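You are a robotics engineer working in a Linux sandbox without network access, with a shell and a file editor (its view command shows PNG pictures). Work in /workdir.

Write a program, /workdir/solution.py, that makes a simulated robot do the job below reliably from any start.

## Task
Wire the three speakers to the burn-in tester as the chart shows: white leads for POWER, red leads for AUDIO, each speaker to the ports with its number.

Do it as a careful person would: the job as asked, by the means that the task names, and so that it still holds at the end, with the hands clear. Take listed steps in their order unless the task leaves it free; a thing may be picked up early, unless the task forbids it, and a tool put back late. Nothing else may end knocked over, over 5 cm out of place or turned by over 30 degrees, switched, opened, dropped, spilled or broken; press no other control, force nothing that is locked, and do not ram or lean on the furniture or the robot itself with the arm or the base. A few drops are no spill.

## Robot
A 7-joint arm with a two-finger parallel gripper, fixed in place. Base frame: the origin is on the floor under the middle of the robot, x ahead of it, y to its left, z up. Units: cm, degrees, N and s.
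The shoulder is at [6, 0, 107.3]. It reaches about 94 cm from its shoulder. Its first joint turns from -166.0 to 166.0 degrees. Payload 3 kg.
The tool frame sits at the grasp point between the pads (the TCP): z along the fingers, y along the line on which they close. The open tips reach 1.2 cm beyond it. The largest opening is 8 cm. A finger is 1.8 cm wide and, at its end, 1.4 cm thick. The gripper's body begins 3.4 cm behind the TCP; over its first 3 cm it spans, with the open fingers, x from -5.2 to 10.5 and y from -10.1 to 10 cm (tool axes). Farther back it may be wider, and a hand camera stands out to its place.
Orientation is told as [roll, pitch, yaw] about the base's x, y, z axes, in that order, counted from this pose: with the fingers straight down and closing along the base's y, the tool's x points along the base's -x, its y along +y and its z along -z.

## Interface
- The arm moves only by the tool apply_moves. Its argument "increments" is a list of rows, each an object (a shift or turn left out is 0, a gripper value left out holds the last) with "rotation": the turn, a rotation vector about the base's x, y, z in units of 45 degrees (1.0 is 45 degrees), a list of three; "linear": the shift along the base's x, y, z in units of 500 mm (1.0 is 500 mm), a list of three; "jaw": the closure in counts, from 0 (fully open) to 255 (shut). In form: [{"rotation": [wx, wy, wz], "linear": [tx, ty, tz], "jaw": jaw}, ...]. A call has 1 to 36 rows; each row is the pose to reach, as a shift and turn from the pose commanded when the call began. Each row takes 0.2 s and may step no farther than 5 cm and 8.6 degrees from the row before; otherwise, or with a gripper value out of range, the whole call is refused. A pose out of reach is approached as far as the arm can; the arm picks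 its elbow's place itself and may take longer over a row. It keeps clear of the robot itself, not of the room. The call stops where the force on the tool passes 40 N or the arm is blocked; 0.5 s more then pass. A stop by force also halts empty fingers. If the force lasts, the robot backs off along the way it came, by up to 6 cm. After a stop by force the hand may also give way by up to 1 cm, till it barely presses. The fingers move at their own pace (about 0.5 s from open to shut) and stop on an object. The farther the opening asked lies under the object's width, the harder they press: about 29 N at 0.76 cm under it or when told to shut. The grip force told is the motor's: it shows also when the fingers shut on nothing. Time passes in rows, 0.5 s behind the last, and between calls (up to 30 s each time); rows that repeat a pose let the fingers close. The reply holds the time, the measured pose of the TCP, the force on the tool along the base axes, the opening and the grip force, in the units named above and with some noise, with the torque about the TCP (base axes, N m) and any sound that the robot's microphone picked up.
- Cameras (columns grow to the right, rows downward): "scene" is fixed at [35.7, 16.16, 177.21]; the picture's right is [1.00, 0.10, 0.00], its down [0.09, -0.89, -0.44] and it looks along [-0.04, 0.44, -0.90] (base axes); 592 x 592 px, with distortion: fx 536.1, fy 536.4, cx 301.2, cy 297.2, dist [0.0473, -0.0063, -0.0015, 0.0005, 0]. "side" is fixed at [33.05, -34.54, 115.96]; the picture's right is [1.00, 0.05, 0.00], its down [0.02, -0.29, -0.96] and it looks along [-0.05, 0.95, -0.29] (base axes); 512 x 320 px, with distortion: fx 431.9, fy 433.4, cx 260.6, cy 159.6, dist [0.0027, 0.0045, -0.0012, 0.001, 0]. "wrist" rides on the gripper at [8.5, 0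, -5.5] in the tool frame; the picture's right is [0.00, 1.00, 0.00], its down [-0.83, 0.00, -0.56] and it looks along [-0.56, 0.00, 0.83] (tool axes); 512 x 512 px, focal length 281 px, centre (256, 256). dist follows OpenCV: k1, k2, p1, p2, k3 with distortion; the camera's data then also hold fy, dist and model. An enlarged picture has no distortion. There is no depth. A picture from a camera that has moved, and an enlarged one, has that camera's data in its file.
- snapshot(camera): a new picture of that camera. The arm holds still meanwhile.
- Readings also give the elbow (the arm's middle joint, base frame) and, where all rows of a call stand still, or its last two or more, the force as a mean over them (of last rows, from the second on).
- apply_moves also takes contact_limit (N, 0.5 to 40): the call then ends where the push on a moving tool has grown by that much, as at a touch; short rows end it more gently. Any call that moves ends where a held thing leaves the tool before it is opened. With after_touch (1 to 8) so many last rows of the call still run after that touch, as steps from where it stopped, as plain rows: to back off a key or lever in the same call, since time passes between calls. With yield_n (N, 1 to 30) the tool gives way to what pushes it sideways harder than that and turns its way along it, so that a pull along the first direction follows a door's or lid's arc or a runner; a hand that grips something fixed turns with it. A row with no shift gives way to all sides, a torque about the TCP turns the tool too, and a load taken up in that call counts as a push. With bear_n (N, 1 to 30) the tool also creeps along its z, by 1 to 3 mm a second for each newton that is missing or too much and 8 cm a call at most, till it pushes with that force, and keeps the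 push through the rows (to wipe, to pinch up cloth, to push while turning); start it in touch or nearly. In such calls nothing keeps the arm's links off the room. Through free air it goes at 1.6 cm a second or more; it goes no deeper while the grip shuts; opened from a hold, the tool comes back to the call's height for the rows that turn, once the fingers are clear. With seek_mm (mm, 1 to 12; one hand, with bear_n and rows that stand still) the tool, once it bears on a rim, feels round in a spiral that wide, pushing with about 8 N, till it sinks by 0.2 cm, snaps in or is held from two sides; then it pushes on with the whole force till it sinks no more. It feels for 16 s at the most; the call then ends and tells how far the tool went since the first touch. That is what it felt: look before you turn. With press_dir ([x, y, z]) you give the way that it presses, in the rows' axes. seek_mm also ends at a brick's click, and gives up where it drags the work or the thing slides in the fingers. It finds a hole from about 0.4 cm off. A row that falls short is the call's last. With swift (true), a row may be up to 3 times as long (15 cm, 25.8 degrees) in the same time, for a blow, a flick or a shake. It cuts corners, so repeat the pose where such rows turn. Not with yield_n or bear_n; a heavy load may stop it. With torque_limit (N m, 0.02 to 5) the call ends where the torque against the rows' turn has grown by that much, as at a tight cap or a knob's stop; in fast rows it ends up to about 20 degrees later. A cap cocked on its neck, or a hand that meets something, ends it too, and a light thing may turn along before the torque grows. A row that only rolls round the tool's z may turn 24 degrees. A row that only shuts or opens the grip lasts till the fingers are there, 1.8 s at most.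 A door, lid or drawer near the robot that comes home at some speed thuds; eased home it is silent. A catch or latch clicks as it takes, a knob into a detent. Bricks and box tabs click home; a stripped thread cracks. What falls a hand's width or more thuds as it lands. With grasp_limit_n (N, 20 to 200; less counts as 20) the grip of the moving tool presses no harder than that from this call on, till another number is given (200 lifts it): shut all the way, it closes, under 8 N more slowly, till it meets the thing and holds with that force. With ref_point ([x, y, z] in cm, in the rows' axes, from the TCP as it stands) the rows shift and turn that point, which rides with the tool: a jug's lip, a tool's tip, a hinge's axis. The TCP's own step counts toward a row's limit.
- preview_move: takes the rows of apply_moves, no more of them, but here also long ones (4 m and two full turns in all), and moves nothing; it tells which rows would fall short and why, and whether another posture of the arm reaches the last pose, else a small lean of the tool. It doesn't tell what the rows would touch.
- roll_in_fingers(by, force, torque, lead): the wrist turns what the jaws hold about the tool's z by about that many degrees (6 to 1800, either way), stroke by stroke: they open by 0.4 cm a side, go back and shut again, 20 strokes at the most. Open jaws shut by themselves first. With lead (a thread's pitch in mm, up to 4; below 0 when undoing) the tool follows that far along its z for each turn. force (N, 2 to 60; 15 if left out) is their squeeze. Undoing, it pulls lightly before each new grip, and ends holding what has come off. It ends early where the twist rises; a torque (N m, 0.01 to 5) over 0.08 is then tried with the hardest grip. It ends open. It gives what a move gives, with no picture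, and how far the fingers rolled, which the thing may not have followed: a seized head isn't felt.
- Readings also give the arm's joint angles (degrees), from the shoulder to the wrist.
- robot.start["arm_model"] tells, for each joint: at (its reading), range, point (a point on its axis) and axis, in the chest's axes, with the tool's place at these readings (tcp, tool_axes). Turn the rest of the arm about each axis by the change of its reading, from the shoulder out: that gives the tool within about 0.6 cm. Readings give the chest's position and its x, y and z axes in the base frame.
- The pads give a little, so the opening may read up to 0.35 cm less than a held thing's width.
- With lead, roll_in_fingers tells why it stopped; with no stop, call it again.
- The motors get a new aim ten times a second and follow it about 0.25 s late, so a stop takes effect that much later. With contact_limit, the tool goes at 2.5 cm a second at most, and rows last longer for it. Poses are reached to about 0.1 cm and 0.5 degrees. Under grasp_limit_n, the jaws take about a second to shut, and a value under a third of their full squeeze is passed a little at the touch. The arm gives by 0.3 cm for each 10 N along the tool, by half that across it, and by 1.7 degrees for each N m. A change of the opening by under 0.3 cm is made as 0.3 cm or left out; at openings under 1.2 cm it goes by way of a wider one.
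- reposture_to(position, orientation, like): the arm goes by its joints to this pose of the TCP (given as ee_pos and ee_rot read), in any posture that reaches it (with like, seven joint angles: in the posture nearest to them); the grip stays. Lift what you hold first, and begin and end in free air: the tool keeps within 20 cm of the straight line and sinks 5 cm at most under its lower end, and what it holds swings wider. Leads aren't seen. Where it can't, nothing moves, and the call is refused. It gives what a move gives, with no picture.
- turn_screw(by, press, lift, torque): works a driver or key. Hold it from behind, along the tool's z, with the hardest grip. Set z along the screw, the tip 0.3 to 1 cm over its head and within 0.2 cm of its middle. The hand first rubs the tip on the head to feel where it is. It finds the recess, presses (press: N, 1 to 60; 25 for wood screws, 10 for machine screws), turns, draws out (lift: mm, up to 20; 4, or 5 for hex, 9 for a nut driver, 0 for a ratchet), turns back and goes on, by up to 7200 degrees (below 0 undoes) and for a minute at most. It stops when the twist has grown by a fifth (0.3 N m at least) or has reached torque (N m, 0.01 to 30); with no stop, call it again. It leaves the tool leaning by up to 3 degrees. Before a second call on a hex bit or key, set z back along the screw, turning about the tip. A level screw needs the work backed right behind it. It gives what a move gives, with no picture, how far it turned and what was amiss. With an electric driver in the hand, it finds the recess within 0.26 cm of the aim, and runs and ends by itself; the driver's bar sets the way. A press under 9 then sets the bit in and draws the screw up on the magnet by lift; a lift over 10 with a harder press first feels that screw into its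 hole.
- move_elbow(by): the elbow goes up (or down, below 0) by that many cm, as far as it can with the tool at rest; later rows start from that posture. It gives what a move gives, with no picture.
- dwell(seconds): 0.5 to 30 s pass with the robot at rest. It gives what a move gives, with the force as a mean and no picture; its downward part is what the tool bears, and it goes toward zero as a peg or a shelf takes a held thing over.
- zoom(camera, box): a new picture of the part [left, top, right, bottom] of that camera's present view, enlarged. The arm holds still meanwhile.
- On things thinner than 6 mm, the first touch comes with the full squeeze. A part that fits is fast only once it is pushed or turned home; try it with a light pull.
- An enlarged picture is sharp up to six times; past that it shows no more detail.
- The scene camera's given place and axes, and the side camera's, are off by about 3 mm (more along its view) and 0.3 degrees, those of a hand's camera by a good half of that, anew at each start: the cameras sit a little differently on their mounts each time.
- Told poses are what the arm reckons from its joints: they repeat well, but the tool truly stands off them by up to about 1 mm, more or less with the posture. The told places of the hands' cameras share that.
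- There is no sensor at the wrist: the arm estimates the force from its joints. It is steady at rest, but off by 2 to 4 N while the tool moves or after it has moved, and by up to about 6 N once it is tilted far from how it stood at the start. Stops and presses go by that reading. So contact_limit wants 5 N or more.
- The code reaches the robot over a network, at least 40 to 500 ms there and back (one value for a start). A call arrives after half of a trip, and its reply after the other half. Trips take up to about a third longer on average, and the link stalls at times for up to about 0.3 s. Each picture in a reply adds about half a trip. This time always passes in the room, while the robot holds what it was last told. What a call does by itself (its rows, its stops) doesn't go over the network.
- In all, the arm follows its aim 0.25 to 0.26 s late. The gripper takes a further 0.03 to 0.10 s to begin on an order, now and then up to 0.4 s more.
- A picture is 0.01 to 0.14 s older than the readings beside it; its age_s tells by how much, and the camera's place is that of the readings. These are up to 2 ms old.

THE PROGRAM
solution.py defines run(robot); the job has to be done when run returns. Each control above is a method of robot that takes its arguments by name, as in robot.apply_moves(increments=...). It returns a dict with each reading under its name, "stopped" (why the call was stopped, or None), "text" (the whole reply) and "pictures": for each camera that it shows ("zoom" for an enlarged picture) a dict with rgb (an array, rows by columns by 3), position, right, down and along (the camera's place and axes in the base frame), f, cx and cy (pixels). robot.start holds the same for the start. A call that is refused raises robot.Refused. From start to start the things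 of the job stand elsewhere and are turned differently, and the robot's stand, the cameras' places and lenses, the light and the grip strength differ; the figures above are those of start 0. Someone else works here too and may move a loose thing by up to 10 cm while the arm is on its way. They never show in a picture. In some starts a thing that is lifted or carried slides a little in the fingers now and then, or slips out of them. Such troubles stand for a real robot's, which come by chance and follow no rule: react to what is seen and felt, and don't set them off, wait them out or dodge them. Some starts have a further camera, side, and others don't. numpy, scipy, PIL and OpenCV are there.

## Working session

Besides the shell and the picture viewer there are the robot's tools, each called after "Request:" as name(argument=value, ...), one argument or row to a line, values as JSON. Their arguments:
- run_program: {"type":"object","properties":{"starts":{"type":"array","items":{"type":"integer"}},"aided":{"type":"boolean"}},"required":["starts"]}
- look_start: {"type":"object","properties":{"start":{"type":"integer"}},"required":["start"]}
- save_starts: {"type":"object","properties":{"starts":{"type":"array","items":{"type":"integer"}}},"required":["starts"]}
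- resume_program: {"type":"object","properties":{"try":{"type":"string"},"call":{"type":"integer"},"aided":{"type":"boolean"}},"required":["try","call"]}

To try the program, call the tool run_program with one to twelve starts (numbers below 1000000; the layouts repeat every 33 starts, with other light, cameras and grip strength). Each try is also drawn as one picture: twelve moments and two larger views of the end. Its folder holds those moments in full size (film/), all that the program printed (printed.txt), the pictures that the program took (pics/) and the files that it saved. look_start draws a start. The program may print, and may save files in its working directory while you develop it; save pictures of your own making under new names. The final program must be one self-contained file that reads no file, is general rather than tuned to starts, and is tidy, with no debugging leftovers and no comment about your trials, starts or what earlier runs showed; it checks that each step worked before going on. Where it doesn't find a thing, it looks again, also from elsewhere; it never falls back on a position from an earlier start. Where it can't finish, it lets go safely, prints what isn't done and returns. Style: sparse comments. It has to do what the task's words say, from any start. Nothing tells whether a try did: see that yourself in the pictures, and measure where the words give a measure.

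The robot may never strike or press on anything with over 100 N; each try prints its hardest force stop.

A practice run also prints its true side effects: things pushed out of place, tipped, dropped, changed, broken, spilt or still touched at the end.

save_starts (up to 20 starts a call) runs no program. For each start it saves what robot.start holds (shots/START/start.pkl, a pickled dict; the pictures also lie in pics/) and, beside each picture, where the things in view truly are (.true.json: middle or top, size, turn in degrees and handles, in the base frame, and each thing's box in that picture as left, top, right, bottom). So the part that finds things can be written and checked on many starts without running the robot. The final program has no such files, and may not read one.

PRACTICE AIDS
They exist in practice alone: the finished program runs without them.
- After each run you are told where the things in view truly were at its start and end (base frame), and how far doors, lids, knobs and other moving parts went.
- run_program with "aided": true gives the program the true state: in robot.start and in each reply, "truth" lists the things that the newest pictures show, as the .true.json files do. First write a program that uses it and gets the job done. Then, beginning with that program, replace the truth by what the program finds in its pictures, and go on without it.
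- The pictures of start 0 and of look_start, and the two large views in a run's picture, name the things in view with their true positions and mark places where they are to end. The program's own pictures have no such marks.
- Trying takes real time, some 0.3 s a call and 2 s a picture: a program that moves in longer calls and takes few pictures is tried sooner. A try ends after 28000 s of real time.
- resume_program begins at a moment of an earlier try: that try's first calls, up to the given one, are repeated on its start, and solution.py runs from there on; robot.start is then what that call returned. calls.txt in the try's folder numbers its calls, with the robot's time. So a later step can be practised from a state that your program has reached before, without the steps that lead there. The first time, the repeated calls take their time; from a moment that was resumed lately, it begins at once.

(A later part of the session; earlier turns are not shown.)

```bash
cd /workdir && cat final.py && python3 final.py && cp solution.py keep_final2.py && wc solution.py && awk '{ if (length($0)>m) m=length($0) } END {print m}' solution.py && grep -n -E "note|pickle|open\(|print|#" solution.py | cut -c1-170; python3 -m pyflakes solution.py 2>&1 | head; cat src/30_tester.py
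```

```text
import ast,glob,re
src=''.join(open(f).read() for f in sorted(glob.glob('/workdir/src/*.py')))
tree=ast.parse(src); lines=src.split('\n'); drop=set()
isnote=lambda n: isinstance(n,ast.Expr) and isinstance(n.value,ast.Call) and getattr(n.value.func,'id','')=='note'
for n in ast.walk(tree):
    if isnote(n) or isinstance(n,ast.If) and all(map(isnote,n.body)) and not n.orelse: drop|=set(range(n.lineno,n.end_lineno+1))
    if isinstance(n,ast.FunctionDef) and n.name=='note': drop|=set(range(n.lineno,n.end_lineno+3))
out='\n'.join(l for i,l in enumerate(lines,1) if i not in drop)
out=out.replace("except (Trouble, self.robot.Refused) as trouble:","except (Trouble, self.robot.Refused):")
out=out.replace("self.margin, self.sure = margin, margin > 4","self.sure = margin > 4")
ast.parse(out); assert 'note' not in out
open('/workdir/solution.py','w').write(out); print(out.count('\n'),'lines; longest',max(map(len,out.split('\n'))))
1680 lines; longest 133
 1680 11067 86198 solution.py
133
60:# ---------------------------------------------------------------- kinematics
64:    MAST = vec(-17, 18)  # the stand's mast, from the shoulder
135:# ---------------------------------------------------------------- cameras
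179:# ---------------------------------------------------------------- the arm
365:# ---------------------------------------------------------------- the tester
366:# Its frame: x to the right along its face, y into it, z up from the mat.
390:GROUPS = {"white": (0, 1, 2), "red": (5, 4, 3)}  # the ports in the order in which they are filled
442:# ---------------------------------------------------------------- seeing the leads
445:CORNER = {"wide": 0.23, "slim": 0.23, "red": 0.3}  # how much of the rear is rounded off
530:        if rim.any():  # the bench's pale edge, where white shows only faintly
694:        front = min(front, narrowing)  # a bright tip can pass for a white body
710:        self.over = []  # the leads that cross this one, and how surely they lie on top
793:# ---------------------------------------------------------------- planning
796:PICK = {"tester": (32.0, 2.4), "speaker": (20.0, 2.0)}  # lean of the hand; grasp point behind the plug's front
888:    if kind == "wide" and rear - front > 0.045:  # nose down: the front hides behind the rear
916:# For each of the tester's ports: where a hanging lead is let down, so that the six free ends fan out.
920:CARRYING = ((34, 0), (15, 0), (0, 0), (45, 40))  # lean and outward turn of the hand up there, to suit the arm's reach
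1083:            if other.port is not None:  # lifted across a lead that lies on it, it would wind round that one
1158:# ---------------------------------------------------------------- the work
1342:        lost = {e.colour for e in awkward if not e.plug}  # a plug out of sight leaves all of its colour in doubt
1426:                outcome, after_snap = "home", after_snap + 1  # it snaps a millimetre short of the end
1471:        if outcome != "home" and not self.check_ports():  # it has slipped from the fingers and hangs in the port
1605:        arm.grip(max(arm.width + 0.8, 2.6))  # a twisted plug could jam across its corners in less
1668:        print("Not done: " + "; ".join(missing) + "." if missing else "All six leads are plugged in at both ends.")
1676:        print("Stopped:", error)
python3.13: No module named pyflakes


# ---------------------------------------------------------------- the tester
# Its frame: x to the right along its face, y into it, z up from the mat.

BUTTONS, BUTTON_SPAN = vec(-1.7, 2.6, 15.3), 22.4


def find_buttons(view, level):
    """The tester's origin and yaw from the speakers' row of three orange buttons at about this level, or None."""
    hsv = cv2.cvtColor(view.rgb, cv2.COLOR_RGB2HSV)
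    _, _, stats, centres = cv2.connectedComponentsWithStats(cv2.inRange(hsv, (8, 140, 110), (19, 255, 255)))
    blobs = [i for i in np.argsort(-stats[:, 4])[:25] if i and stats[i, 4] > 8]
    best = None
    for a, b, c in itertools.permutations([view.hit(centres[i], 2, level) for i in blobs], 3):
        span, right = np.linalg.norm(a - c), unit(c - a)
        miss = abs(span - BUTTON_SPAN) / 2 + np.linalg.norm(a + c - 2 * b)
        inward = np.cross(Z, right)
        if miss < 2.5 and (best is None or miss < best[0]) and inward @ b > 0:
            middle = view.p + (b - view.p) * BUTTON_SPAN / span
            best = miss, middle - np.c_[right, inward, Z] @ BUTTONS, np.degrees(np.arctan2(right[1], right[0]))
    return best and best[1:]


HOLE = {"wide": (1.3, 0.55), "slim": (0.95, 0.38), "red": (0.45, 0.45)}
LOW, HIGH = 3.1, 9.9
TESTER_PORTS = [("wide", vec(x, 0, LOW)) for x in (-13.1, -8.5, -3.9)] + [("red", vec(x, 0, LOW)) for x in (3.9, 8.5, 13.1)]
GROUPS = {"white": (0, 1, 2), "red": (5, 4, 3)}  # the ports in the order in which they are filled
SPEAKERS = (-11.2, 0.0, 11.2)
TESTER_OUTLINE = np.array([(s * x, y, z) for s in (1, -1) for x, y, z in
                           ((17.2, 0, 0), (19.7, 4, 0), (17.2, 0, 6), (16.5, 0, 17), (17, 14, 17))])


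def plug_kind(side, index):
    return "red" if index in GROUPS["red"] else "wide" if side == "tester" else "slim"


def port_place(side, index):
    kind, place = TESTER_PORTS[index]
    return place if side == "tester" else vec(SPEAKERS[index % 3] + (1.9 if kind == "red" else -1.9), 0, HIGH)


def find_hole(view, kind, guess, reach):
    """The middle of a port on the face's plane near the guess, and how well it matches."""
    step, rim = 0.02, 0.06
    half = vec(*HOLE[kind]) / 2 + rim
    span = np.round((half + 0.14) / step) * step
    xz = np.abs(grid(0 * X, X, Z, (-span[0], span[0]), (-span[1], span[1]), step)[..., ::2])
    outside = np.linalg.norm(xz, axis=2) - half[0] if kind == "red" else (xz - half).max(2)
    pattern = np.clip(outside / 0.04 + 0.5, 0, 1).astype(np.float32)
    wide = span + reach
    red = view.sample(grid(guess, X, Z, (-wide[0], wide[0]), (-wide[1], wide[1]), step))[..., 0].astype(np.float32)
    label = np.percentile(red, 75)
    _, score, _, at = cv2.minMaxLoc(cv2.matchTemplate(np.clip(red, 0.6 * label, 0.92 * label), pattern, cv2.TM_CCOEFF_NORMED))
    return guess + vec(at[0] * step - reach, 0, at[1] * step - reach), score


def gap_shade(view, kind, port):
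    """Seen from above: the darkest line where a plug meets its port, against the label. The hole's rim shows if it is not home."""
    half = HOLE[kind][0] / 2
    red = view.sample(grid(port, X, Z, (-half, half), (-0.3, 1.0), 0.02))[..., 0].mean(1)
    return red[:40].min() / np.median(red[-12:])


def fit_tester(views):
    """Shift and yaw of the tester against the working frame, from its six ports."""
    sights = []
    for view, (kind, port) in itertools.product(views, TESTER_PORTS):
        if view.shows(port, 45):
            place, score = find_hole(view, kind, port, 1.0)
            if score > 0.75:
                sights.append((view, port, view.pixel(place)))
    if len({port[0] for _, port, _ in sights}) < 4:
        raise Trouble("the tester's ports are not in sight")
    fit = least_squares(lambda x: np.concatenate([v.pixel(x[:3] + turn(2, x[3]) @ port) - uv for v, port, uv in sights]),
                        np.zeros(4), loss="soft_l1")
    return fit.x[:3], fit.x[3]
```

Request:
run_program(
  starts=[312,313,314,315,316,317,318,319,320,321,322,323],
)

```text
start 312: the program ran to its end; ended at 912 s after 597 calls; force stops 0; side effects: none; picture: runs/060_start312/film.png
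truly, at the start (base frame, cm): white power lead middle [2.0, 57.7, 74.2]; wide white plug middle [-9.7, 67.3, 74.4], turned 51.0 degrees; slim white plug middle [13.6, 48.1, 74.4], turned -129.0 degrees; red audio lead middle [30.8, 47.3, 74.2]; red plug middle [19.9, 58.2, 74.5], turned 45.0 degrees; red plug middle [41.6, 36.4, 74.5], turned -135.0 degrees; white power lead middle [6.5, 60.0, 74.2]; wide white plug middle [-3.9, 71.0, 74.4], turned 44.0 degrees; slim white plug middle [16.9, 49.1, 74.4], turned -136.0 degrees; red audio lead middle [34.8, 31.2, 74.2]; red plug middle [25.3, 43.3, 74.5], turned 38.0 degrees; red plug middle [44.3, 19.1, 74.5], turned -142.0 degrees; white power lead middle [10.4, 65.8, 74.2]; wide white plug middle [1.0, 77.6, 74.4], turned 38.0 degrees; slim white plug middle [19.7, 54.0, 74.4], turned -142.0 degrees; red audio lead middle [38.3, 51.3, 74.2]
truly, at the end (base frame, cm): white power lead middle [22.8, 55.5, 79.3]; wide white plug middle [25.2, 64.1, 77.0], turned -44.0 degrees; slim white plug middle [29.8, 59.3, 83.9], turned -45.0 degrees; red audio lead middle [28.5, 49.7, 79.4]; red plug middle [32.7, 56.9, 83.8], turned -45.0 degrees; red plug middle [37.4, 52.3, 77.0], turned -46.0 degrees; white power lead middle [16.2, 61.7, 79.1]; wide white plug middle [21.9, 67.4, 77.0], turned -45.0 degrees; slim white plug middle [21.9, 67.3, 83.8], turned -45.0 degrees; red audio lead middle [24.7, 55.5, 78.6]; red plug middle [34.1, 55.5, 77.0], turned -45.0 degrees; red plug middle [24.8, 64.8, 83.8], turned -45.0 degrees; white power lead middle [29.9, 50.5, 78.5]; wide white plug middle [28.4, 60.8, 76.9], turned -44.0 degrees; slim white plug middle [37.7, 51.4, 83.8], turned -45.0 degrees; red audio lead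 middle [35.0, 42.6, 79.7]
All six leads are plugged in at both ends.

start 313: the program ran to its end; ended at 644 s after 466 calls; force stops 0; side effects: none; picture: runs/060_start313/film.png
truly, at the start (base frame, cm): white power lead middle [4.4, 61.5, 74.2]; wide white plug middle [-5.8, 72.7, 74.4], turned 42.0 degrees; slim white plug middle [14.4, 50.3, 74.4], turned -138.0 degrees; red audio lead middle [35.2, 35.3, 74.2]; red plug middle [23.7, 45.4, 74.5], turned 49.0 degrees; red plug middle [46.8, 25.1, 74.5], turned -131.0 degrees; white power lead middle [7.5, 66.1, 74.2]; wide white plug middle [-3.2, 76.8, 74.4], turned 45.0 degrees; slim white plug middle [18.1, 55.4, 74.4], turned -135.0 degrees; red audio lead middle [33.4, 56.6, 74.2]; red plug middle [23.0, 67.9, 74.5], turned 43.0 degrees; red plug middle [43.8, 45.2, 74.5], turned -138.0 degrees; white power lead middle [21.0, 65.3, 74.4]; wide white plug middle [7.1, 71.3, 74.4], turned 66.0 degrees; slim white plug middle [34.7, 59.2, 74.5], turned -115.0 degrees; red audio lead middle [39.1, 45.8, 74.2]
truly, at the end (base frame, cm): white power lead middle [30.1, 57.6, 78.6]; wide white plug middle [28.4, 67.9, 77.0], turned -44.0 degrees; slim white plug middle [37.7, 58.5, 83.8], turned -45.0 degrees; red audio lead middle [28.2, 57.3, 79.5]; red plug middle [32.7, 64.0, 83.8], turned -45.0 degrees; red plug middle [37.4, 59.3, 77.0], turned -45.0 degrees; white power lead middle [23.2, 62.3, 79.5]; wide white plug middle [25.2, 71.1, 77.0], turned -44.0 degrees; slim white plug middle [29.8, 66.4, 83.8], turned -45.0 degrees; red audio lead middle [35.1, 49.8, 79.3]; red plug middle [40.7, 56.1, 83.8], turned -45.0 degrees; red plug middle [40.6, 56.1, 77.0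], turned -45.0 degrees; white power lead middle [16.2, 68.8, 79.1]; wide white plug middle [21.9, 74.4, 76.9], turned -45.0 degrees; slim white plug middle [21.8, 74.3, 83.8], turned -45.0 degrees; red audio lead middle [23.6, 63.3, 78.3]
All six leads are plugged in at both ends.

start 314: the program ran to its end; ended at 1166 s after 663 calls; force stops 0; side effects: none; picture: runs/060_start314/film.png
truly, at the start (base frame, cm): white power lead middle [10.6, 56.4, 74.2]; wide white plug middle [0.4, 67.6, 74.4], turned 42.0 degrees; slim white plug middle [20.7, 45.2, 74.4], turned -138.0 degrees; red audio lead middle [36.3, 34.2, 74.2]; red plug middle [25.7, 45.3, 74.5], turned 43.0 degrees; red plug middle [46.9, 22.9, 74.5], turned -137.0 degrees; white power lead middle [16.3, 48.0, 74.2]; wide white plug middle [5.6, 58.7, 74.4], turned 45.0 degrees; slim white plug middle [26.9, 37.4, 74.4], turned -135.0 degrees; red audio lead middle [43.0, 50.0, 74.3]; red plug middle [33.2, 61.6, 74.5], turned 51.0 degrees; red plug middle [52.1, 37.8, 74.5], turned -136.0 degrees; white power lead middle [27.3, 60.6, 74.2]; wide white plug middle [17.2, 71.8, 74.4], turned 42.0 degrees; slim white plug middle [37.5, 49.5, 74.4], turned -137.0 degrees; red audio lead middle [46.0, 46.9, 74.4]
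truly, at the end (base frame, cm): white power lead middle [23.3, 61.6, 79.1]; wide white plug middle [29.0, 67.3, 77.0], turned -45.0 degrees; slim white plug middle [28.9, 67.3, 83.8], turned -45.0 degrees; red audio lead middle [42.2, 42.7, 79.4]; red plug middle [47.7, 49.0, 83.8], turned -45.0 degrees; red plug middle [47.7, 49.0, 77.0], turned -45.0 degrees; white power lead middle [30.0, 55.3, 79.6]; wide white plug middle [32.3, 64.1, 77.0], turned -44.0 degrees; slim white plug middle [36.9, 59.3, 83.8], turned -45.0 degrees; red audio lead middle [30.8, 57.2, 78.3]; red plug middle [41.2, 55.5, 77.0], turned 131.0 degrees; red plug middle [31.9, 64.8, 83.8], turned -43.0 degrees; white power lead middle [37.0, 50.5, 78.6]; wide white plug middle [35.5, 60.8, 77.0], turned -44.0 degrees; slim white plug middle [44.8, 51.4, 83.8], turned -45.0 degrees; red audio lead middle [35.4, 50.0, 79.6]
All six leads are plugged in at both ends.

start 315: the program ran to its end; ended at 2681 s after 1312 calls; force stops 0; side effects: none; picture: runs/060_start315/film.png
truly, at the start (base frame, cm): white power lead middle [18.1, 41.6, 74.2]; wide white plug middle [3.0, 42.8, 74.4], turned 86.0 degrees; slim white plug middle [33.0, 40.5, 74.4], turned -94.0 degrees; red audio lead middle [57.8, 41.8, 74.2]; red plug middle [42.4, 42.1, 74.5], turned 89.0 degrees; red plug middle [73.2, 41.4, 74.5], turned -91.0 degrees; white power lead middle [15.9, 47.3, 74.2]; wide white plug middle [0.7, 47.0, 74.4], turned 91.0 degrees; slim white plug middle [30.9, 47.6, 74.4], turned -89.0 degrees; red audio lead middle [42.9, 54.1, 74.2]; red plug middle [27.6, 52.6, 74.5], turned 96.0 degrees; red plug middle [58.2, 55.6, 74.5], turned -84.0 degrees; white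 power lead middle [21.1, 56.2, 74.2]; wide white plug middle [6.3, 53.1, 74.4], turned 102.0 degrees; slim white plug middle [35.8, 59.3, 74.4], turned -78.0 degrees; red audio lead middle [43.2, 62.1, 74.2]
truly, at the end (base frame, cm): white power lead middle [29.6, 55.6, 79.3]; wide white plug middle [27.6, 63.1, 77.0], turned 1.0 degrees; slim white plug middle [34.0, 63.0, 83.8], turned -3.0 degrees; red audio lead middle [30.9, 57.6, 78.2]; red plug middle [39.9, 63.4, 77.0], turned -1.0 degrees; red plug middle [26.7, 63.4, 83.8], turned 0.0 degrees; white power lead middle [22.4, 55.4, 78.2]; wide white plug middle [23.0, 63.1, 77.0], turned 1.0 degrees; slim white plug middle [22.9, 63.0, 83.7], turned -2.0 degrees; red audio lead middle [37.4, 57.2, 78.9]; red plug middle [37.9, 63.4, 83.8], turned 0.0 degrees; red plug middle [44.5, 63.4, 77.0], turned -1.0 degrees; white power lead middle [39.1, 55.8, 79.9]; wide white plug middle [32.3, 63.0, 77.0], turned 4.0 degrees; slim white plug middle [45.4, 63.0, 84.0], turned 0.0 degrees; red audio lead middle [48.5, 55.1, 79.3]
All six leads are plugged in at both ends.

start 316: the program ran to its end; ended at 1003 s after 577 calls; force stops 1, the hardest at 40 N; side effects: none; picture: runs/060_start316/film.png
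truly, at the start (base frame, cm): white power lead middle [10.1, 48.1, 74.2]; wide white plug middle [-0.9, 58.5, 74.4], turned 47.0 degrees; slim white plug middle [21.0, 37.8, 74.4], turned -133.0 degrees; red audio lead middle [48.1, 21.7, 74.4]; red plug middle [34.8, 29.4, 74.6], turned 58.0 degrees; red plug middle [61.7, 14.4, 74.5], turned -119.0 degrees; white power lead middle [28.8, 52.3, 74.2]; wide white plug middle [17.4, 62.4, 74.4], turned 49.0 degrees; slim white plug middle [40.0, 42.4, 74.4], turned -132.0 degrees; red audio lead middle [40.8, 24.4, 74.2]; red plug middle [30.6, 36.0, 74.5], turned 41.0 degrees; red plug middle [50.9, 12.8, 74.5], turned -139.0 degrees; white power lead middle [17.8, 58.1, 74.2]; wide white plug middle [10.1, 71.2, 74.4], turned 30.0 degrees; slim white plug middle [25.4, 45.2, 74.4], turned -150.0 degrees; red audio lead middle [45.6, 42.5, 74.3]
truly, at the end (base frame, cm): white power lead middle [37.2, 43.5, 78.6]; wide white plug middle [35.5, 53.8, 77.0], turned -45.0 degrees; slim white plug middle [44.8, 44.3, 83.8], turned -44.0 degrees; red audio lead middle [35.2, 43.7, 79.6]; red plug middle [39.8, 49.8, 83.8], turned -45.0 degrees; red plug middle [44.4, 45.1, 77.0], turned -45.0 degrees; white power lead middle [23.1, 54.9, 78.9]; wide white plug middle [29.0, 60.3, 77.0], turned -44.0 degrees; slim white plug middle [28.9, 60.2, 83.8], turned -45.0 degrees; red audio lead middle [30.7, 49.4, 78.2]; red plug middle [31.9, 57.8, 83.8], turned -45.0 degrees; red plug middle [41.1, 48.4, 77.0], turned -45.0 degrees; white power lead middle [30.5, 48.1, 79.3]; wide white plug middle [32.3, 57.0, 77.0], turned -43.0 degrees; slim white plug middle [36.9, 52.3, 83.8], turned -45.0 degrees; red audio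 lead middle [41.7, 35.9, 79.7]
All six leads are plugged in at both ends.

start 317: the program ran to its end; ended at 896 s after 574 calls; force stops 0; side effects: none; picture: runs/060_start317/film.png
truly, at the start (base frame, cm): white power lead middle [5.6, 51.6, 74.2]; wide white plug middle [-5.2, 62.2, 74.4], turned 45.0 degrees; slim white plug middle [16.3, 41.0, 74.4], turned -135.0 degrees; red audio lead middle [37.6, 28.8, 74.2]; red plug middle [24.5, 36.9, 74.5], turned 58.0 degrees; red plug middle [50.7, 20.6, 74.5], turned -122.0 degrees; white power lead middle [22.8, 60.7, 74.4]; wide white plug middle [13.8, 72.9, 74.7], turned 38.0 degrees; slim white plug middle [31.6, 48.6, 74.4], turned -144.0 degrees; red audio lead middle [35.1, 53.4, 74.4]; red plug middle [25.0, 65.1, 74.5], turned 41.0 degrees; red plug middle [46.3, 42.9, 74.5], turned -132.0 degrees; white power lead middle [17.4, 67.3, 74.2]; wide white plug middle [9.9, 80.5, 74.4], turned 30.0 degrees; slim white plug middle [24.9, 54.3, 74.4], turned -148.0 degrees; red audio lead middle [34.6, 41.4, 74.2]
truly, at the end (base frame, cm): white power lead middle [30.2, 50.6, 78.5]; wide white plug middle [28.4, 60.8, 77.0], turned -45.0 degrees; slim white plug middle [37.7, 51.4, 83.8], turned -45.0 degrees; red audio lead middle [34.8, 42.9, 79.8]; red plug middle [40.6, 49.0, 77.0], turned -45.0 degrees; red plug middle [40.7, 49.0, 83.8], turned -45.0 degrees; white power lead middle [16.1, 61.7, 79.2]; wide white plug middle [21.9, 67.3, 77.0], turned -44.0 degrees; slim white plug middle [21.8, 67.3, 83.8], turned -45.0 degrees; red audio lead middle [28.2, 50.5, 79.2]; red plug middle [32.7, 56.9, 83.8], turned -45.0 degrees; red plug middle [37.4, 52.2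, 77.0], turned -45.0 degrees; white power lead middle [22.5, 55.6, 79.2]; wide white plug middle [25.2, 64.0, 77.0], turned -43.0 degrees; slim white plug middle [29.8, 59.4, 83.8], turned -45.0 degrees; red audio lead middle [23.9, 56.3, 78.3]
All six leads are plugged in at both ends.

start 318: the program ran to its end; ended at 1193 s after 629 calls; force stops 0; side effects: none; picture: runs/060_start318/film.png
truly, at the start (base frame, cm): white power lead middle [7.7, 51.2, 74.2]; wide white plug middle [-2.3, 62.6, 74.4], turned 41.0 degrees; slim white plug middle [17.5, 39.8, 74.4], turned -139.0 degrees; red audio lead middle [32.0, 32.9, 74.3]; red plug middle [21.1, 43.7, 74.5], turned 46.0 degrees; red plug middle [42.7, 21.8, 74.5], turned -136.0 degrees; white power lead middle [24.0, 58.3, 74.4]; wide white plug middle [13.6, 69.2, 74.4], turned 50.0 degrees; slim white plug middle [33.3, 46.5, 74.4], turned -142.0 degrees; red audio lead middle [32.0, 46.2, 74.8]; red plug middle [20.9, 37.1, 74.5], turned -33.0 degrees; red plug middle [45.6, 45.1, 74.5], turned 59.0 degrees; white power lead middle [19.9, 60.3, 74.2]; wide white plug middle [6.7, 67.7, 74.4], turned 60.0 degrees; slim white plug middle [33.0, 52.9, 74.4], turned -120.0 degrees; red audio lead middle [36.5, 46.9, 74.4]
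truly, at the end (base frame, cm): white power lead middle [30.0, 50.5, 78.9]; wide white plug middle [28.5, 60.8, 77.0], turned -45.0 degrees; slim white plug middle [37.7, 51.4, 83.8], turned -45.0 degrees; red audio lead middle [23.7, 56.5, 78.6]; red plug middle [34.1, 55.5, 77.0], turned -45.0 degrees; red plug middle [24.8, 64.8, 83.8], turned -45.0 degrees; white power lead middle [16.2, 61.7, 79.1]; wide white plug middle [21.9, 67.3, 77.0], turned -44.0 degrees; slim white plug middle [21.8, 67.3, 83.8], turned -46.0 degrees; red audio lead middle [28.5, 49.9, 79.4]; red plug middle [37.4, 52.3, 77.0], turned 134.0 degrees; red plug middle [32.7, 56.9, 83.8], turned 134.0 degrees; white power lead middle [22.5, 55.7, 79.2]; wide white plug middle [25.2, 64.1, 77.0], turned -45.0 degrees; slim white plug middle [29.8, 59.4, 83.8], turned -45.0 degrees; red audio lead middle [35.1, 42.8, 79.1]
All six leads are plugged in at both ends.

start 319: the program ran to its end; ended at 748 s after 512 calls; force stops 1, the hardest at 40 N; side effects: none; picture: runs/060_start319/film.png
truly, at the start (base frame, cm): white power lead middle [24.1, 56.5, 74.2]; wide white plug middle [13.9, 67.6, 74.4], turned 42.0 degrees; slim white plug middle [34.2, 45.4, 74.4], turned -138.0 degrees; red audio lead middle [62.0, 33.7, 74.5]; red plug middle [60.0, 48.9, 74.5], turned -179.0 degrees; red plug middle [67.1, 19.3, 74.5], turned 28.0 degrees; white power lead middle [29.0, 66.8, 74.4]; wide white plug middle [23.2, 80.7, 74.4], turned 24.0 degrees; slim white plug middle [35.1, 53.1, 74.4], turned -152.0 degrees; red audio lead middle [50.7, 38.2, 74.3]; red plug middle [41.3, 50.4, 74.5], turned 35.0 degrees; red plug middle [60.5, 26.3, 74.5],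 turned -140.0 degrees; white power lead middle [28.9, 67.5, 74.2]; wide white plug middle [18.3, 78.2, 74.4], turned 35.0 degrees; slim white plug middle [39.3, 56.8, 74.4], turned -148.0 degrees; red audio lead middle [54.1, 53.2, 74.7]
truly, at the end (base frame, cm): white power lead middle [40.7, 58.9, 79.1]; wide white plug middle [42.9, 67.6, 77.0], turned -45.0 degrees; slim white plug middle [47.4, 62.9, 83.7], turned -45.0 degrees; red audio lead middle [41.2, 60.7, 78.8]; red plug middle [42.5, 68.4, 83.8], turned -45.0 degrees; red plug middle [51.8, 59.0, 77.0], turned -45.0 degrees; white power lead middle [33.8, 65.1, 79.4]; wide white plug middle [39.6, 70.9, 77.0], turned -44.0 degrees; slim white plug middle [39.5, 70.8, 83.8], turned -45.0 degrees; red audio lead middle [45.8, 54.1, 79.9]; red plug middle [55.1, 55.8, 77.0], turned -45.0 degrees; red plug middle [50.4, 60.5, 83.8], turned -45.0 degrees; white power lead middle [48.1, 54.3, 78.1]; wide white plug middle [46.1, 64.4, 77.0], turned -45.0 degrees; slim white plug middle [55.4, 55.0, 83.8], turned -45.0 degrees; red audio lead middle [52.6, 46.6, 79.3]
All six leads are plugged in at both ends.

start 320: the program ran to its end; ended at 824 s after 509 calls; force stops 0; side effects: none; picture: runs/060_start320/film.png
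truly, at the start (base frame, cm): white power lead middle [10.4, 54.8, 74.2]; wide white plug middle [0.3, 66.1, 74.4], turned 42.0 degrees; slim white plug middle [20.5, 43.6, 74.4], turned -138.0 degrees; red audio lead middle [52.7, 32.5, 74.2]; red plug middle [46.3, 46.5, 74.5], turned 24.0 degrees; red plug middle [59.1, 18.5, 74.5], turned -155.0 degrees; white power lead middle [14.6, 59.0, 74.2]; wide white plug middle [3.9, 69.7, 74.4], turned 45.0 degrees; slim white plug middle [25.2, 48.3, 74.4], turned -135.0 degrees; red audio lead middle [40.0, 44.4, 74.2]; red plug middle [29.5, 55.7, 74.5], turned 43.0 degrees; red plug middle [50.5, 33.2, 74.5], turned -137.0 degrees; white power lead middle [29.1, 64.9, 74.2]; wide white plug middle [17.9, 75.0, 74.4], turned 48.0 degrees; slim white plug middle [40.3, 54.8, 74.4], turned -132.0 degrees; red audio lead middle [39.7, 33.4, 74.2]
truly, at the end (base frame, cm): white power lead middle [37.0, 50.5, 78.4]; wide white plug middle [35.5, 60.8, 76.9], turned -44.0 degrees; slim white plug middle [44.8, 51.4, 83.8], turned -45.0 degrees; red audio lead middle [30.9, 56.7, 77.8]; red plug middle [41.2, 55.5, 77.0], turned -41.0 degrees; red plug middle [31.9, 64.8, 83.8], turned -46.0 degrees; white power lead middle [30.5, 55.2, 79.2]; wide white plug middle [32.3, 64.1, 77.0], turned -44.0 degrees; slim white plug middle [36.8, 59.4, 83.8], turned -45.0 degrees; red audio lead middle [35.4, 50.1, 79.3]; red plug middle [39.8, 56.9, 83.8], turned -45.0 degrees; red plug middle [44.5, 52.3, 77.0], turned -45.0 degrees; white power lead middle [23.3, 61.6, 79.1]; wide white plug middle [29.0, 67.3, 77.0], turned -45.0 degrees; slim white plug middle [28.9, 67.3, 83.8], turned -45.0 degrees; red audio lead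 middle [41.9, 42.8, 79.7]
All six leads are plugged in at both ends.

start 321: the program ran to its end; ended at 1104 s after 609 calls; force stops 0; side effects: none; picture: runs/060_start321/film.png
truly, at the start (base frame, cm): white power lead middle [55.1, 13.6, 74.2]; wide white plug middle [53.8, 28.7, 74.4], turned 5.0 degrees; slim white plug middle [56.2, -1.4, 74.4], turned -175.0 degrees; red audio lead middle [59.4, 0.0, 74.2]; red plug middle [57.4, 15.3, 74.5], turned 7.0 degrees; red plug middle [61.4, -15.2, 74.5], turned -173.0 degrees; white power lead middle [51.6, 26.9, 74.2]; wide white plug middle [52.2, 42.0, 74.4], turned -2.0 degrees; slim white plug middle [51.1, 11.8, 74.4], turned 178.0 degrees; red audio lead middle [48.8, -8.1, 74.2]; red plug middle [45.8, 7.0, 74.5], turned 11.0 degrees; red plug middle [51.7, -23.3, 74.5], turned -169.0 degrees; white power lead middle [66.0, 23.4, 74.2]; wide white plug middle [66.7, 38.5, 74.4], turned -3.0 degrees; slim white plug middle [65.3, 8.4, 74.4], turned 177.0 degrees; red audio lead middle [65.8, 0.6, 74.2]
truly, at the end (base frame, cm): white power lead middle [60.9, 6.0, 78.8]; wide white plug middle [68.1, 12.9, 77.0], turned -89.0 degrees; slim white plug middle [68.0, -0.3, 83.8], turned -90.0 degrees; red audio lead middle [61.7, 13.6, 78.5]; red plug middle [68.4, 18.3, 83.8], turned -90.0 degrees; red plug middle [68.4, 5.1, 77.0], turned -90.0 degrees; white power lead middle [61.5, 11.8, 78.5]; wide white plug middle [68.1, 17.5, 77.0], turned -89.0 degrees; slim white plug middle [68.0, 10.9, 83.8], turned -90.0 degrees; red audio lead middle [60.5, 5.7, 79.9]; red plug middle [68.3, 0.5, 77.0], turned -90.0 degrees; red plug middle [68.4, 7.1, 83.8], turned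 -90.0 degrees; white power lead middle [60.0, 22.2, 79.1]; wide white plug middle [68.1, 22.1, 77.0], turned -89.0 degrees; slim white plug middle [68.0, 22.1, 83.8], turned -90.0 degrees; red audio lead middle [59.9, -4.4, 79.7]
All six leads are plugged in at both ends.

start 322: the program ran to its end; ended at 874 s after 569 calls; force stops 0; side effects: none; picture: runs/060_start322/film.png
truly, at the start (base frame, cm): white power lead middle [8.1, 42.8, 74.2]; wide white plug middle [-2.8, 53.2, 74.4], turned 46.0 degrees; slim white plug middle [19.0, 32.4, 74.4], turned -134.0 degrees; red audio lead middle [43.7, 20.2, 74.3]; red plug middle [30.2, 27.6, 74.5], turned 59.0 degrees; red plug middle [57.2, 12.7, 74.5], turned -119.0 degrees; white power lead middle [9.7, 49.2, 74.2]; wide white plug middle [-1.2, 59.8, 74.4], turned 46.0 degrees; slim white plug middle [20.4, 38.7, 74.4], turned -134.0 degrees; red audio lead middle [32.9, 35.0, 74.7]; red plug middle [30.1, 50.2, 74.5], turned -170.0 degrees; red plug middle [35.1, 19.8, 74.5], turned 3.0 degrees; white power lead middle [21.8, 50.8, 74.2]; wide white plug middle [11.2, 61.5, 74.4], turned 40.0 degrees; slim white plug middle [34.0, 42.5, 74.4], turned -116.0 degrees; red audio lead middle [37.6, 31.5, 74.3]
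truly, at the end (base frame, cm): white power lead middle [26.2, 45.3, 78.3]; wide white plug middle [28.7, 53.5, 77.0], turned -45.0 degrees; slim white plug middle [33.3, 48.7, 83.8], turned -45.0 degrees; red audio lead middle [28.5, 43.8, 79.7]; red plug middle [37.7, 44.9, 77.0], turned -45.0 degrees; red plug middle [28.3, 54.2, 83.8], turned -45.0 degrees; white power lead middle [19.7, 51.0, 79.2]; wide white plug middle [25.5, 56.7, 77.0], turned -45.0 degrees; slim white plug middle [25.4, 56.7, 83.8], turned -45.0 degrees; red audio lead middle [38.2, 32.8, 79.2]; red plug middle [44.2, 38.4, 83.8], turned 135.0 degrees; red plug middle [44.2, 38.4, 77.0], turned 135.0 degrees; white power lead middle [33.4, 40.0, 78.5]; wide white plug middle [32.0, 50.2, 77.0], turned -45.0 degrees; slim white plug middle [41.2, 40.8, 83.7], turned -45.0 degrees; red audio lead middle [31.9, 39.5, 79.4]
All six leads are plugged in at both ends.

start 323: the program ran to its end; ended at 794 s after 512 calls; force stops 0; side effects: none; picture: runs/060_start323/film.png
truly, at the start (base frame, cm): white power lead middle [47.9, 42.7, 74.2]; wide white plug middle [47.9, 57.8, 74.4], turned 0.0 degrees; slim white plug middle [47.9, 27.7, 74.4], turned 180.0 degrees; red audio lead middle [52.3, -1.7, 74.2]; red plug middle [49.9, 13.5, 74.5], turned 9.0 degrees; red plug middle [54.5, -16.9, 74.5], turned -171.0 degrees; white power lead middle [52.0, 41.4, 74.2]; wide white plug middle [52.0, 56.6, 74.4], turned 0.0 degrees; slim white plug middle [52.0, 26.4, 74.4], turned -180.0 degrees; red audio lead middle [64.0, 19.3, 74.3]; red plug middle [60.2, 34.2, 74.5], turned 17.0 degrees; red plug middle [66.6, 4.2, 74.5], turned -172.0 degrees; white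 power lead middle [57.2, 44.9, 74.2]; wide white plug middle [57.4, 60.1, 74.4], turned -1.0 degrees; slim white plug middle [57.0, 29.9, 74.4], turned 179.0 degrees; red audio lead middle [60.2, 6.9, 74.2]
truly, at the end (base frame, cm): white power lead middle [60.5, 27.7, 79.1]; wide white plug middle [68.1, 32.5, 76.9], turned -88.0 degrees; slim white plug middle [68.0, 25.9, 83.8], turned -90.0 degrees; red audio lead middle [62.0, 28.8, 78.9]; red plug middle [68.4, 20.1, 77.0], turned -90.0 degrees; red plug middle [68.4, 33.3, 83.8], turned -90.0 degrees; white power lead middle [60.0, 37.1, 79.1]; wide white plug middle [68.1, 37.1, 77.0], turned -89.0 degrees; slim white plug middle [68.0, 37.1, 83.8], turned -90.0 degrees; red audio lead middle [59.9, 10.5, 79.7]; red plug middle [68.4, 10.9, 83.8], turned -90.0 degrees; red plug middle [68.4, 10.9, 77.0], turned -90.0 degrees; white power lead middle [62.1, 19.4, 78.4]; wide white plug middle [68.1, 27.9, 77.0], turned -88.0 degrees; slim white plug middle [68.0, 14.7, 83.8], turned -90.0 degrees; red audio lead middle [60.3, 20.1, 79.8]
All six leads are plugged in at both ends.
```

View /workdir/runs/060_start315/film.png

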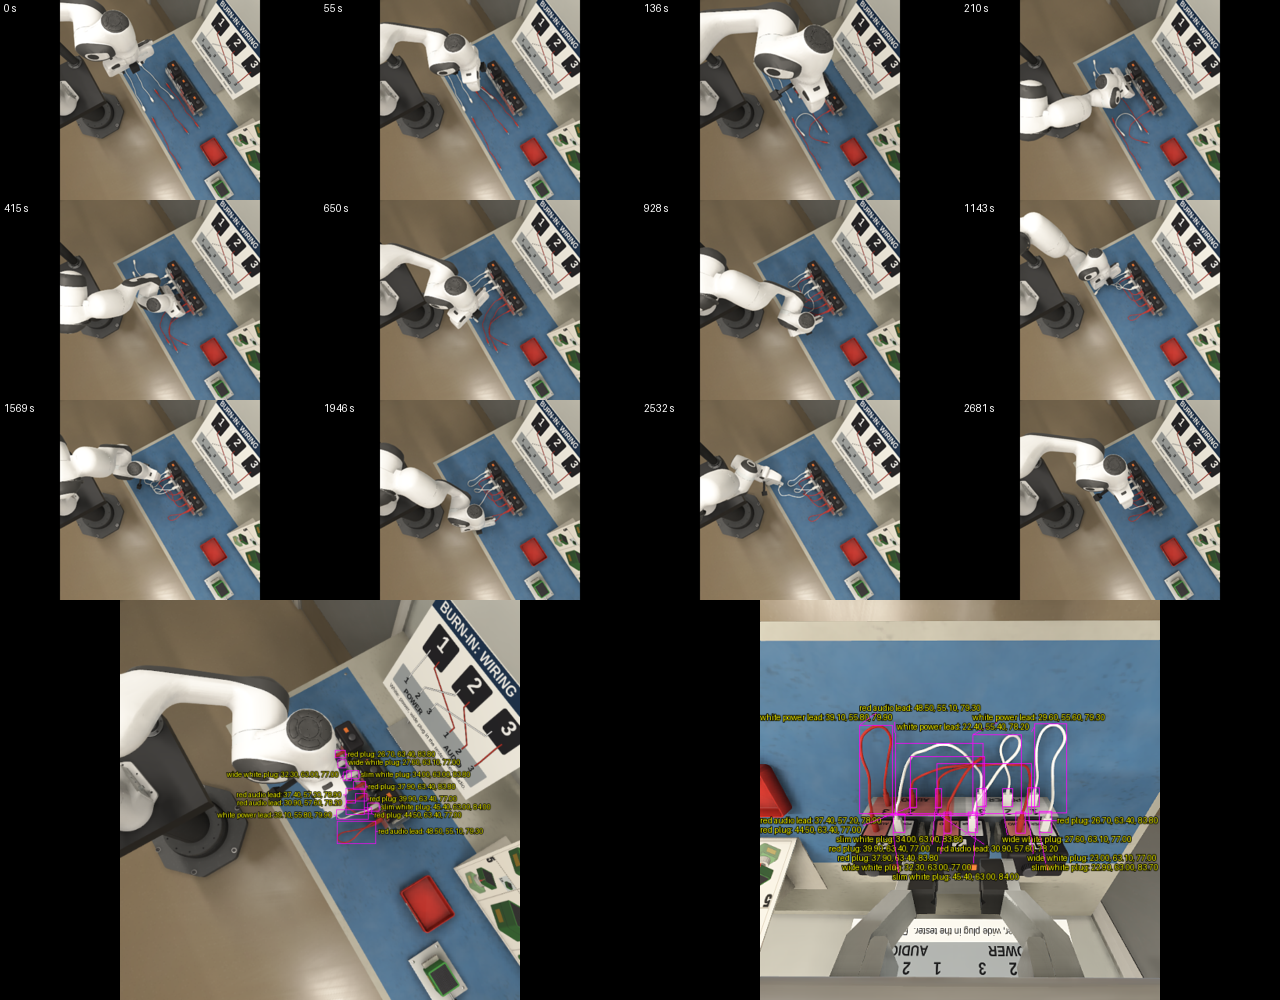

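```bash
cd /workdir && cmp solution.py keep_final2.py && cmp solution.py runs/060_start315/solution.py; ls runs/060_start315/film | head -20; cat t39.py t33.py t34.py; python3 t39.py 060_start315 | cut -c1-200 | head -90
```

```text
00_0s.png
01_55s.png
02_136s.png
03_210s.png
04_415s.png
05_650s.png
06_928s.png
07_1143s.png
08_1569s.png
09_1946s.png
10_2532s.png
11_2681s.png
import sys,glob,os
run=sys.argv[1]; calls=[l.split() for l in open('runs/%s/calls.txt'%run)]
pics=iter(sorted(int(os.path.basename(f).split('_')[0]) for f in glob.glob('runs/%s/pics/*zoom.json'%run)))
t=0;line=[];prev=''
for i,c in enumerate(calls):
    d=float(c[1])-t;t=float(c[1]);k=c[3][0]
    if k=='r' and [x[3] for x in calls[i+1:i+4]]==['zoom']*3: print(' '.join(line)[:int(sys.argv[2]) if len(sys.argv)>2 else 230]); line=['[%s]'%c[0]]
    if k=='z':
        p=next(pics)
        if prev!='z': line.append('z%d'%p)
    else: line.append(('R' if k=='r' else '')+'%.1f'%d)
    prev=k
print(' '.join(line)[:int(sys.argv[2]) if len(sys.argv)>2 else 230])
# surveys of a final-build run, from its saved pictures: t33.py RUN i0 i1
from dv import *
run=sys.argv[1]; fs=sorted(glob.glob('runs/%s/pics/*zoom.json'%run),key=lambda f:int(os.path.basename(f).split('_')[0]))
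D=[(f,json.load(open(f))) for f in fs]
hi=[(f,d) for f,d in D if d['position'][2]>125]
groups=[]
for f,d in hi:
    n=int(os.path.basename(f).split('_')[0])
    if groups and n==groups[-1][-1][0]+1 and np.allclose(d['position'],groups[-1][-1][2]['position'],atol=0.05): groups[-1].append((n,f,d))
    else: groups.append([(n,f,d)])
print(len(groups),[g[0][0] for g in groups])
ims=[];lab=[]
for i in eval('[%s]'%sys.argv[2]):
    g=groups[i]; im=cv2.imread(g[2][1][:-4]+'png')[::-1,::-1,::-1]; ims.append(cv2.resize(np.ascontiguousarray(im[60:460]),None,fx=0.75,fy=0.75,interpolation=cv2.INTER_AREA)); lab.append('%d pic%d'%(i,g[0][0]))
show(ims,4,lab)
from dv import *
run=sys.argv[1]; ids=eval('[%s]'%sys.argv[2]); sz=int(sys.argv[3]) if len(sys.argv)>3 else 340
ims=[cv2.resize(cv2.imread(glob.glob('runs/%s/pics/%03d_*.png'%(run,i))[0])[...,::-1],(sz,sz)) for i in ids]
show(ims,int(sys.argv[4]) if len(sys.argv)>4 else 4,[str(i) for i in ids])
R2.9 0.1 R1.3 1.6 z6 1.4 z9 1.8 z11 1.4 z14 1.4 z16 1.6
[16] R1.9 z20 R5.8 1.9 2.3 3.5 0.9 2.5 1.1 4.9 6.9
[29] R2.7 z37 R6.4 1.5 5.0 3.3 1.0 1.2 6.0 0.7 1.8 1.2 1.4 1.5
[45] R2.6 z58 R6.7 1.5 z64 4.5 3.2 1.0 1.1 7.4 1.0 z74 1.5 z76 1.2 1.0 1.0 1.0 0.9 1.0 1.0 0.9 1.0 1.0 1.0 1.0 0.9 1.0 1.0 0.9 1.0 1.0 1.0 1.1 2.2
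[82] R2.3 z102 R4.5 1.6 z110 4.5 3.0 1.0 1.1 5.4 z117 1.4 z120 1.2 1.0 0.9 1.0 1.0 0.9 1.0 1.0 1.0 0.9 1.0 1.0 1.0 0.9 1.0 1.0 1.1 2.2
[116] R2.7 z142 R3.9 1.5 z149 4.5 3.3 0.9 1.2 6.2 z156 1.4 z158 1.3 0.9 1.0 1.0 1.0 0.9 1.0 1.0 0.9 1.0 1.0 1.0 1.0 0.9 1.0 1.0 2.2
[149] R2.6 z179 R3.6 1.6 4.9 3.6 0.9 1.2 6.4 0.7 1.8 1.2 1.4 1.5
[166] R2.9 z198 R3.5 1.6 z205 4.4 3.2 1.0 1.2 6.3 z212 1.5 z214 1.2 1.0 1.0 1.0 0.9 1.0 1.0 1.0 0.9 1.0 1.0 0.9 1.0 1.0 1.0 0.9 1.0 2.2
[200] R2.7 z235 R5.0 1.6 5.0 3.4 1.0 1.1 5.2 0.8 1.8 1.1 1.4 1.6
[217] R2.2 z254 R4.5 1.6 z259 4.5 3.2 1.0 1.2 6.0 z266 1.5 z268 1.2 1.0 1.0 1.0 0.9 1.0 1.0 1.0 0.9 1.0 1.0 0.9 1.0 1.0 1.0 0.9 1.0 1.0 0.9 1.2 2.2
[253] R2.6 z292 R3.1 1.5 z299 4.5 3.4 0.9 1.2 6.2 z305 1.4 z307 1.2 1.0 1.0 1.0 0.9 1.0 1.0 1.0 0.9 1.0 1.0 0.9 1.0 1.0 1.0 0.9 1.0 1.0 1.0 1.1 1.4 1.1 1.0 1.0 1.0 0.9 1.0 1.0 0.9 1.2 2.2
[300] R2.6 z342 R4.1 1.6 z348 4.5 3.1 1.0 1.1 3.7 z355 1.2 z357 1.2 1.0 1.0 0.9 1.0 1.0 1.0 0.9 1.0 1.0 0.9 1.0 1.0 1.0 1.5 2.0
[332] R2.4 z376 R3.2 1.5 z382 4.6 2.8 1.0 1.2 13.6 z389 1.2 z391 1.2 1.0 0.9 1.0 1.0 0.9 1.0 1.0 1.0 0.9 1.0 1.0 1.0 0.9 1.0 1.2 1.9
[365] R2.4 z410 R2.9 1.6 z417 4.4 3.2 1.0 1.1 1.2 5.0 6.8
[380] R2.6 z426 R4.7 1.5 5.0 3.1 1.0 1.2 11.3 0.8 1.7 1.2 5.0 6.8
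[397] R3.1 z445 R2.7 1.5 z451 4.6 3.2 0.9 1.2 1.2 4.9 6.7
[412] R2.7 z461 R3.4 1.6 5.0 3.3 0.9 1.2 10.3 0.7 2.1 1.2 4.8 6.8
[429] R2.8 z479 R2.9 1.6 z485 4.5 3.2 1.0 1.1 14.3 z492 1.2 z494 1.2 1.0 1.0 0.9 1.0 1.0 1.0 0.9 1.0 1.0 0.9 1.0 1.0 1.0 0.9 1.0 1.0 0.9 1.0 1.6 2.0
[466] R2.5 z517 R4.6 2.4 4.9 3.2 1.0 1.2 8.9 0.8 1.8 1.2 1.3 1.6
[482] R2.6 z534 R4.8 1.5 z539 4.5 3.4 1.0 1.2 11.4 z546 1.3 z548 1.2 1.0 1.0 1.0 0.9 1.0 1.0 0.9 1.0 1.0 1.0 0.9 1.0 1.0 1.0 0.9 1.0 1.0 0.9 1.2 2.0
[518] R2.3 z571 R4.7 1.5 z576 4.5 3.2 0.9 1.2 16.3 z583 1.2 z585 1.2 1.0 0.9 1.0 1.0 0.9 1.0 1.0 1.0 0.9 1.0 1.0 0.9 1.0 1.0 1.0 0.9 1.0 1.0 1.2 1.9
[554] R2.5 z608 R4.3 1.6 5.0 2.9 1.0 1.2 8.7 0.8 1.7 1.2 5.0 6.7
[570] R2.6 z625 R4.1 1.6 z630 1.1 0.9 1.6
[580] R3.3 z635 R4.1 1.6 z640 1.2 1.0 1.6
[590] R3.3 z645 R5.4 1.5 5.0 3.4 1.0 1.2 1.2 5.0 6.8
[603] R3.5 z659 R5.1 1.5 5.0 3.1 1.0 1.1 1.2 5.1 6.8
[616] R3.3 z673 R4.7 1.5 5.0 3.5 0.9 1.2 1.2 5.1 6.7
[629] R3.0 z686 R5.3 1.6 5.0 3.2 1.0 1.2 8.3 1.2 2.3 1.0 1.0 1.1
[645] R2.4 z703
[649] R3.3 z707 R2.8 1.6 4.9 3.1 0.9 1.2 12.4 0.7 3.0 2.0 4.8 7.0
[673] R3.5 z732 R6.5 1.6 4.9 3.3 1.0 1.2 9.0 0.7 1.8 1.2 4.9 6.9
[689] R2.7 z749 R4.4 1.6 z754 1.2 1.0 1.6
[699] R3.3 z759 R4.1 1.6 z764 1.4 1.0 1.6
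[709] R3.3 z769 R4.3 1.6 5.0 3.0 1.0 1.1 1.2 5.1 6.7
[722] R2.5 z782 R4.3 1.5 5.0 3.3 1.0 1.6 1.2 5.0 6.8
[735] R2.7 z796 R4.2 1.6 4.9 3.1 1.0 1.2 1.1 5.1 6.8
[748] R2.5 z809 R4.3 1.5 5.0 3.2 0.9 1.3 1.4 5.1 6.8
[761] R2.4 z823 R5.0 1.6 5.0 3.0 1.0 1.1 10.6 0.8 1.8 1.1 5.0 6.9
[777] R3.0 z839 R4.0 1.6 z845 4.5 3.0 1.0 1.2 17.6 z851 1.2 14.3 0.7 1.8 1.2 4.9 6.8
[797] R2.6 z860 R3.3 1.6 z865 4.5 3.0 1.0 1.1 1.2 5.0 6.8
[811] R2.7 z875 R4.1 1.5 5.0 3.2 0.9 1.2 11.0 0.8 1.8 1.1 5.0 6.9
[827] R2.2 z891 R3.2 6.8 z896 4.5 3.5 1.0 1.1 1.2 5.0 6.8
[841] R2.5 z906 R4.1 1.6 4.9 3.5 1.0 1.1 7.0 0.7 1.8 1.2 4.9 6.8
[857] R2.6 z922 R3.2 1.6 z927 4.5 3.0 1.0 1.1 1.2 5.0 6.8
[871] R2.5 z937 R7.0 1.5 5.0 3.0 0.9 1.2 8.4 1.2 2.3 1.2 1.0 1.2
[887] R2.3 z953 R3.2 1.6 z958 4.4 3.2 1.0 1.1 1.2 5.0 6.8
[901] R2.5 z967 R5.2 1.6 5.0 3.2 1.0 1.1 10.1 0.7 1.8 1.2 4.9 6.9
[917] R2.3 z984 R6.5 1.6 z989 4.6 3.1 1.0 1.1 1.2 5.0 6.7
[931] R3.8 z998 R4.6 1.6 4.9 3.2 1.0 1.2 6.8 0.8 1.8 1.5 5.0 6.8
[947] R2.3 z1015 R4.1 1.5 5.0 2.9 1.0 1.2 8.6 0.8 1.8 1.2 4.9 6.8
[963] R2.7 z1031 R4.1 1.6 5.0 3.3 1.0 1.2 7.1 0.8 1.7 1.2 5.0 6.7
[979] R3.0 z1047 R3.9 1.6 z1052 4.6 3.2 1.0 1.2 1.1 4.9 6.8
[993] R2.9 z1062 R4.3 1.6 5.0 3.3 1.0 1.1 7.7 1.1 2.4 1.0 1.0 1.1
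[1009] R2.1 z1078 R4.0 1.5 z1083 4.5 3.3 1.0 1.1 1.2 4.9 6.8
[1023] R2.8 z1092 R3.7 1.5 5.0 2.9 1.0 1.2 9.6 0.8 1.8 1.1 5.0 6.8
[1039] R2.8 z1109 R4.7 1.6 5.0 3.0 1.0 1.2 4.6 0.8 1.8 1.1 4.9 6.9
[1055] R3.4 z1125 R5.5 1.5 5.0 2.9 0.9 1.2 7.9 0.8 1.7 1.0 4.9 6.8
[1071] R2.5 z1141 R4.2 1.6 5.0 3.0 1.0 1.3 7.3 0.8 1.8 1.1 5.0 6.8
[1087] R2.5 z1158 R5.8 1.6 4.9 3.0 1.0 1.2 6.3 0.7 1.8 1.2 5.0 6.7
[1103] R2.4 z1174 R3.8 1.5 z1179 4.6 3.0 0.9 1.2 1.2 1.3 1.6
[1117] R3.1 z1188 R4.4 1.6 5.0 3.0 1.0 1.1 6.7 0.7 1.8 1.2 5.0 6.7
[1133] R2.5 z1205 R4.1 1.6 4.9 3.2 1.0 1.1 10.8 0.7 1.8 1.2 5.0 6.8
[1149] R2.4 z1221 R3.9 1.6 5.0 3.1 1.0 1.1 8.3 0.8 1.7 1.2 5.0 6.8
[1165] R2.3 z1237 R4.3 1.6 5.0 3.2 1.0 1.2 5.1 0.9 1.7 1.2 5.0 6.7
[1181] R2.5 z1254 R4.0 1.6 4.9 3.3 0.9 1.2 9.8 0.7 1.8 1.2 5.0 6.8
[1197] R2.4 z1270 R3.8 1.6 4.9 3.5 1.0 1.1 1.2 5.1 6.8
[1210] R3.0 z1283 R5.3 1.7 5.0 3.4 1.0 1.1 9.8 1.2 2.3 1.0 1.0 1.1
[1226] R2.4 z1300 R4.5 1.5 5.0 3.2 1.0 1.2 10.1 0.7 2.0 1.1 5.0 6.8
[1242] R3.8 z1316 R4.2 1.6 4.9 3.2 1.0 1.1 6.9 0.8 1.7 1.2 5.0 6.8
[1258] R1.9 z1332 R3.1 1.5 z1337 4.5 3.2 1.0 1.1 8.6 z1343 1.2 z1345 1.2 1.0 1.0 0.9 1.0 1.0 0.9 1.0 1.0 1.0 0.9 1.0 1.0 0.9 1.0 1.0 1.2 1.9
[1291] R1.7 z1366 R1.6 1.6 z1380 1.8
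```

```bash
cd /workdir && python3 t33.py 060_start315 "20,21,22,24,27,28,29,30,35,36,37,39,41,43,45,47,51,53,59,60,66,67,68,69"
```

```text
72 [20, 37, 58, 102, 105, 142, 144, 179, 198, 199, 235, 254, 292, 342, 376, 410, 426, 445, 461, 479, 517, 534, 535, 571, 608, 625, 635, 645, 659, 673, 686, 703, 732, 749, 759, 769, 782, 796, 809, 823, 839, 860, 875, 891, 906, 922, 937, 953, 967, 984, 998, 1015, 1031, 1047, 1062, 1078, 1092, 1109, 1125, 1141, 1158, 1174, 1188, 1205, 1221, 1237, 1254, 1270, 1283, 1300, 1316, 1332]Traceback (most recent call last):
  File "/workdir/t33.py", line 14, in <module>
    g=groups[i]; im=cv2.imread(g[2][1][:-4]+'png')[::-1,::-1,::-1]; ims.append(cv2.resize(np.ascontiguousarray(im[60:460]),None,fx=0.75,fy=0.75,interpolation=cv2.INTER_AREA)); lab.append('%d pic%d'%(i,g[0][0]))
                               ~^^^
IndexError: list index out of range
```

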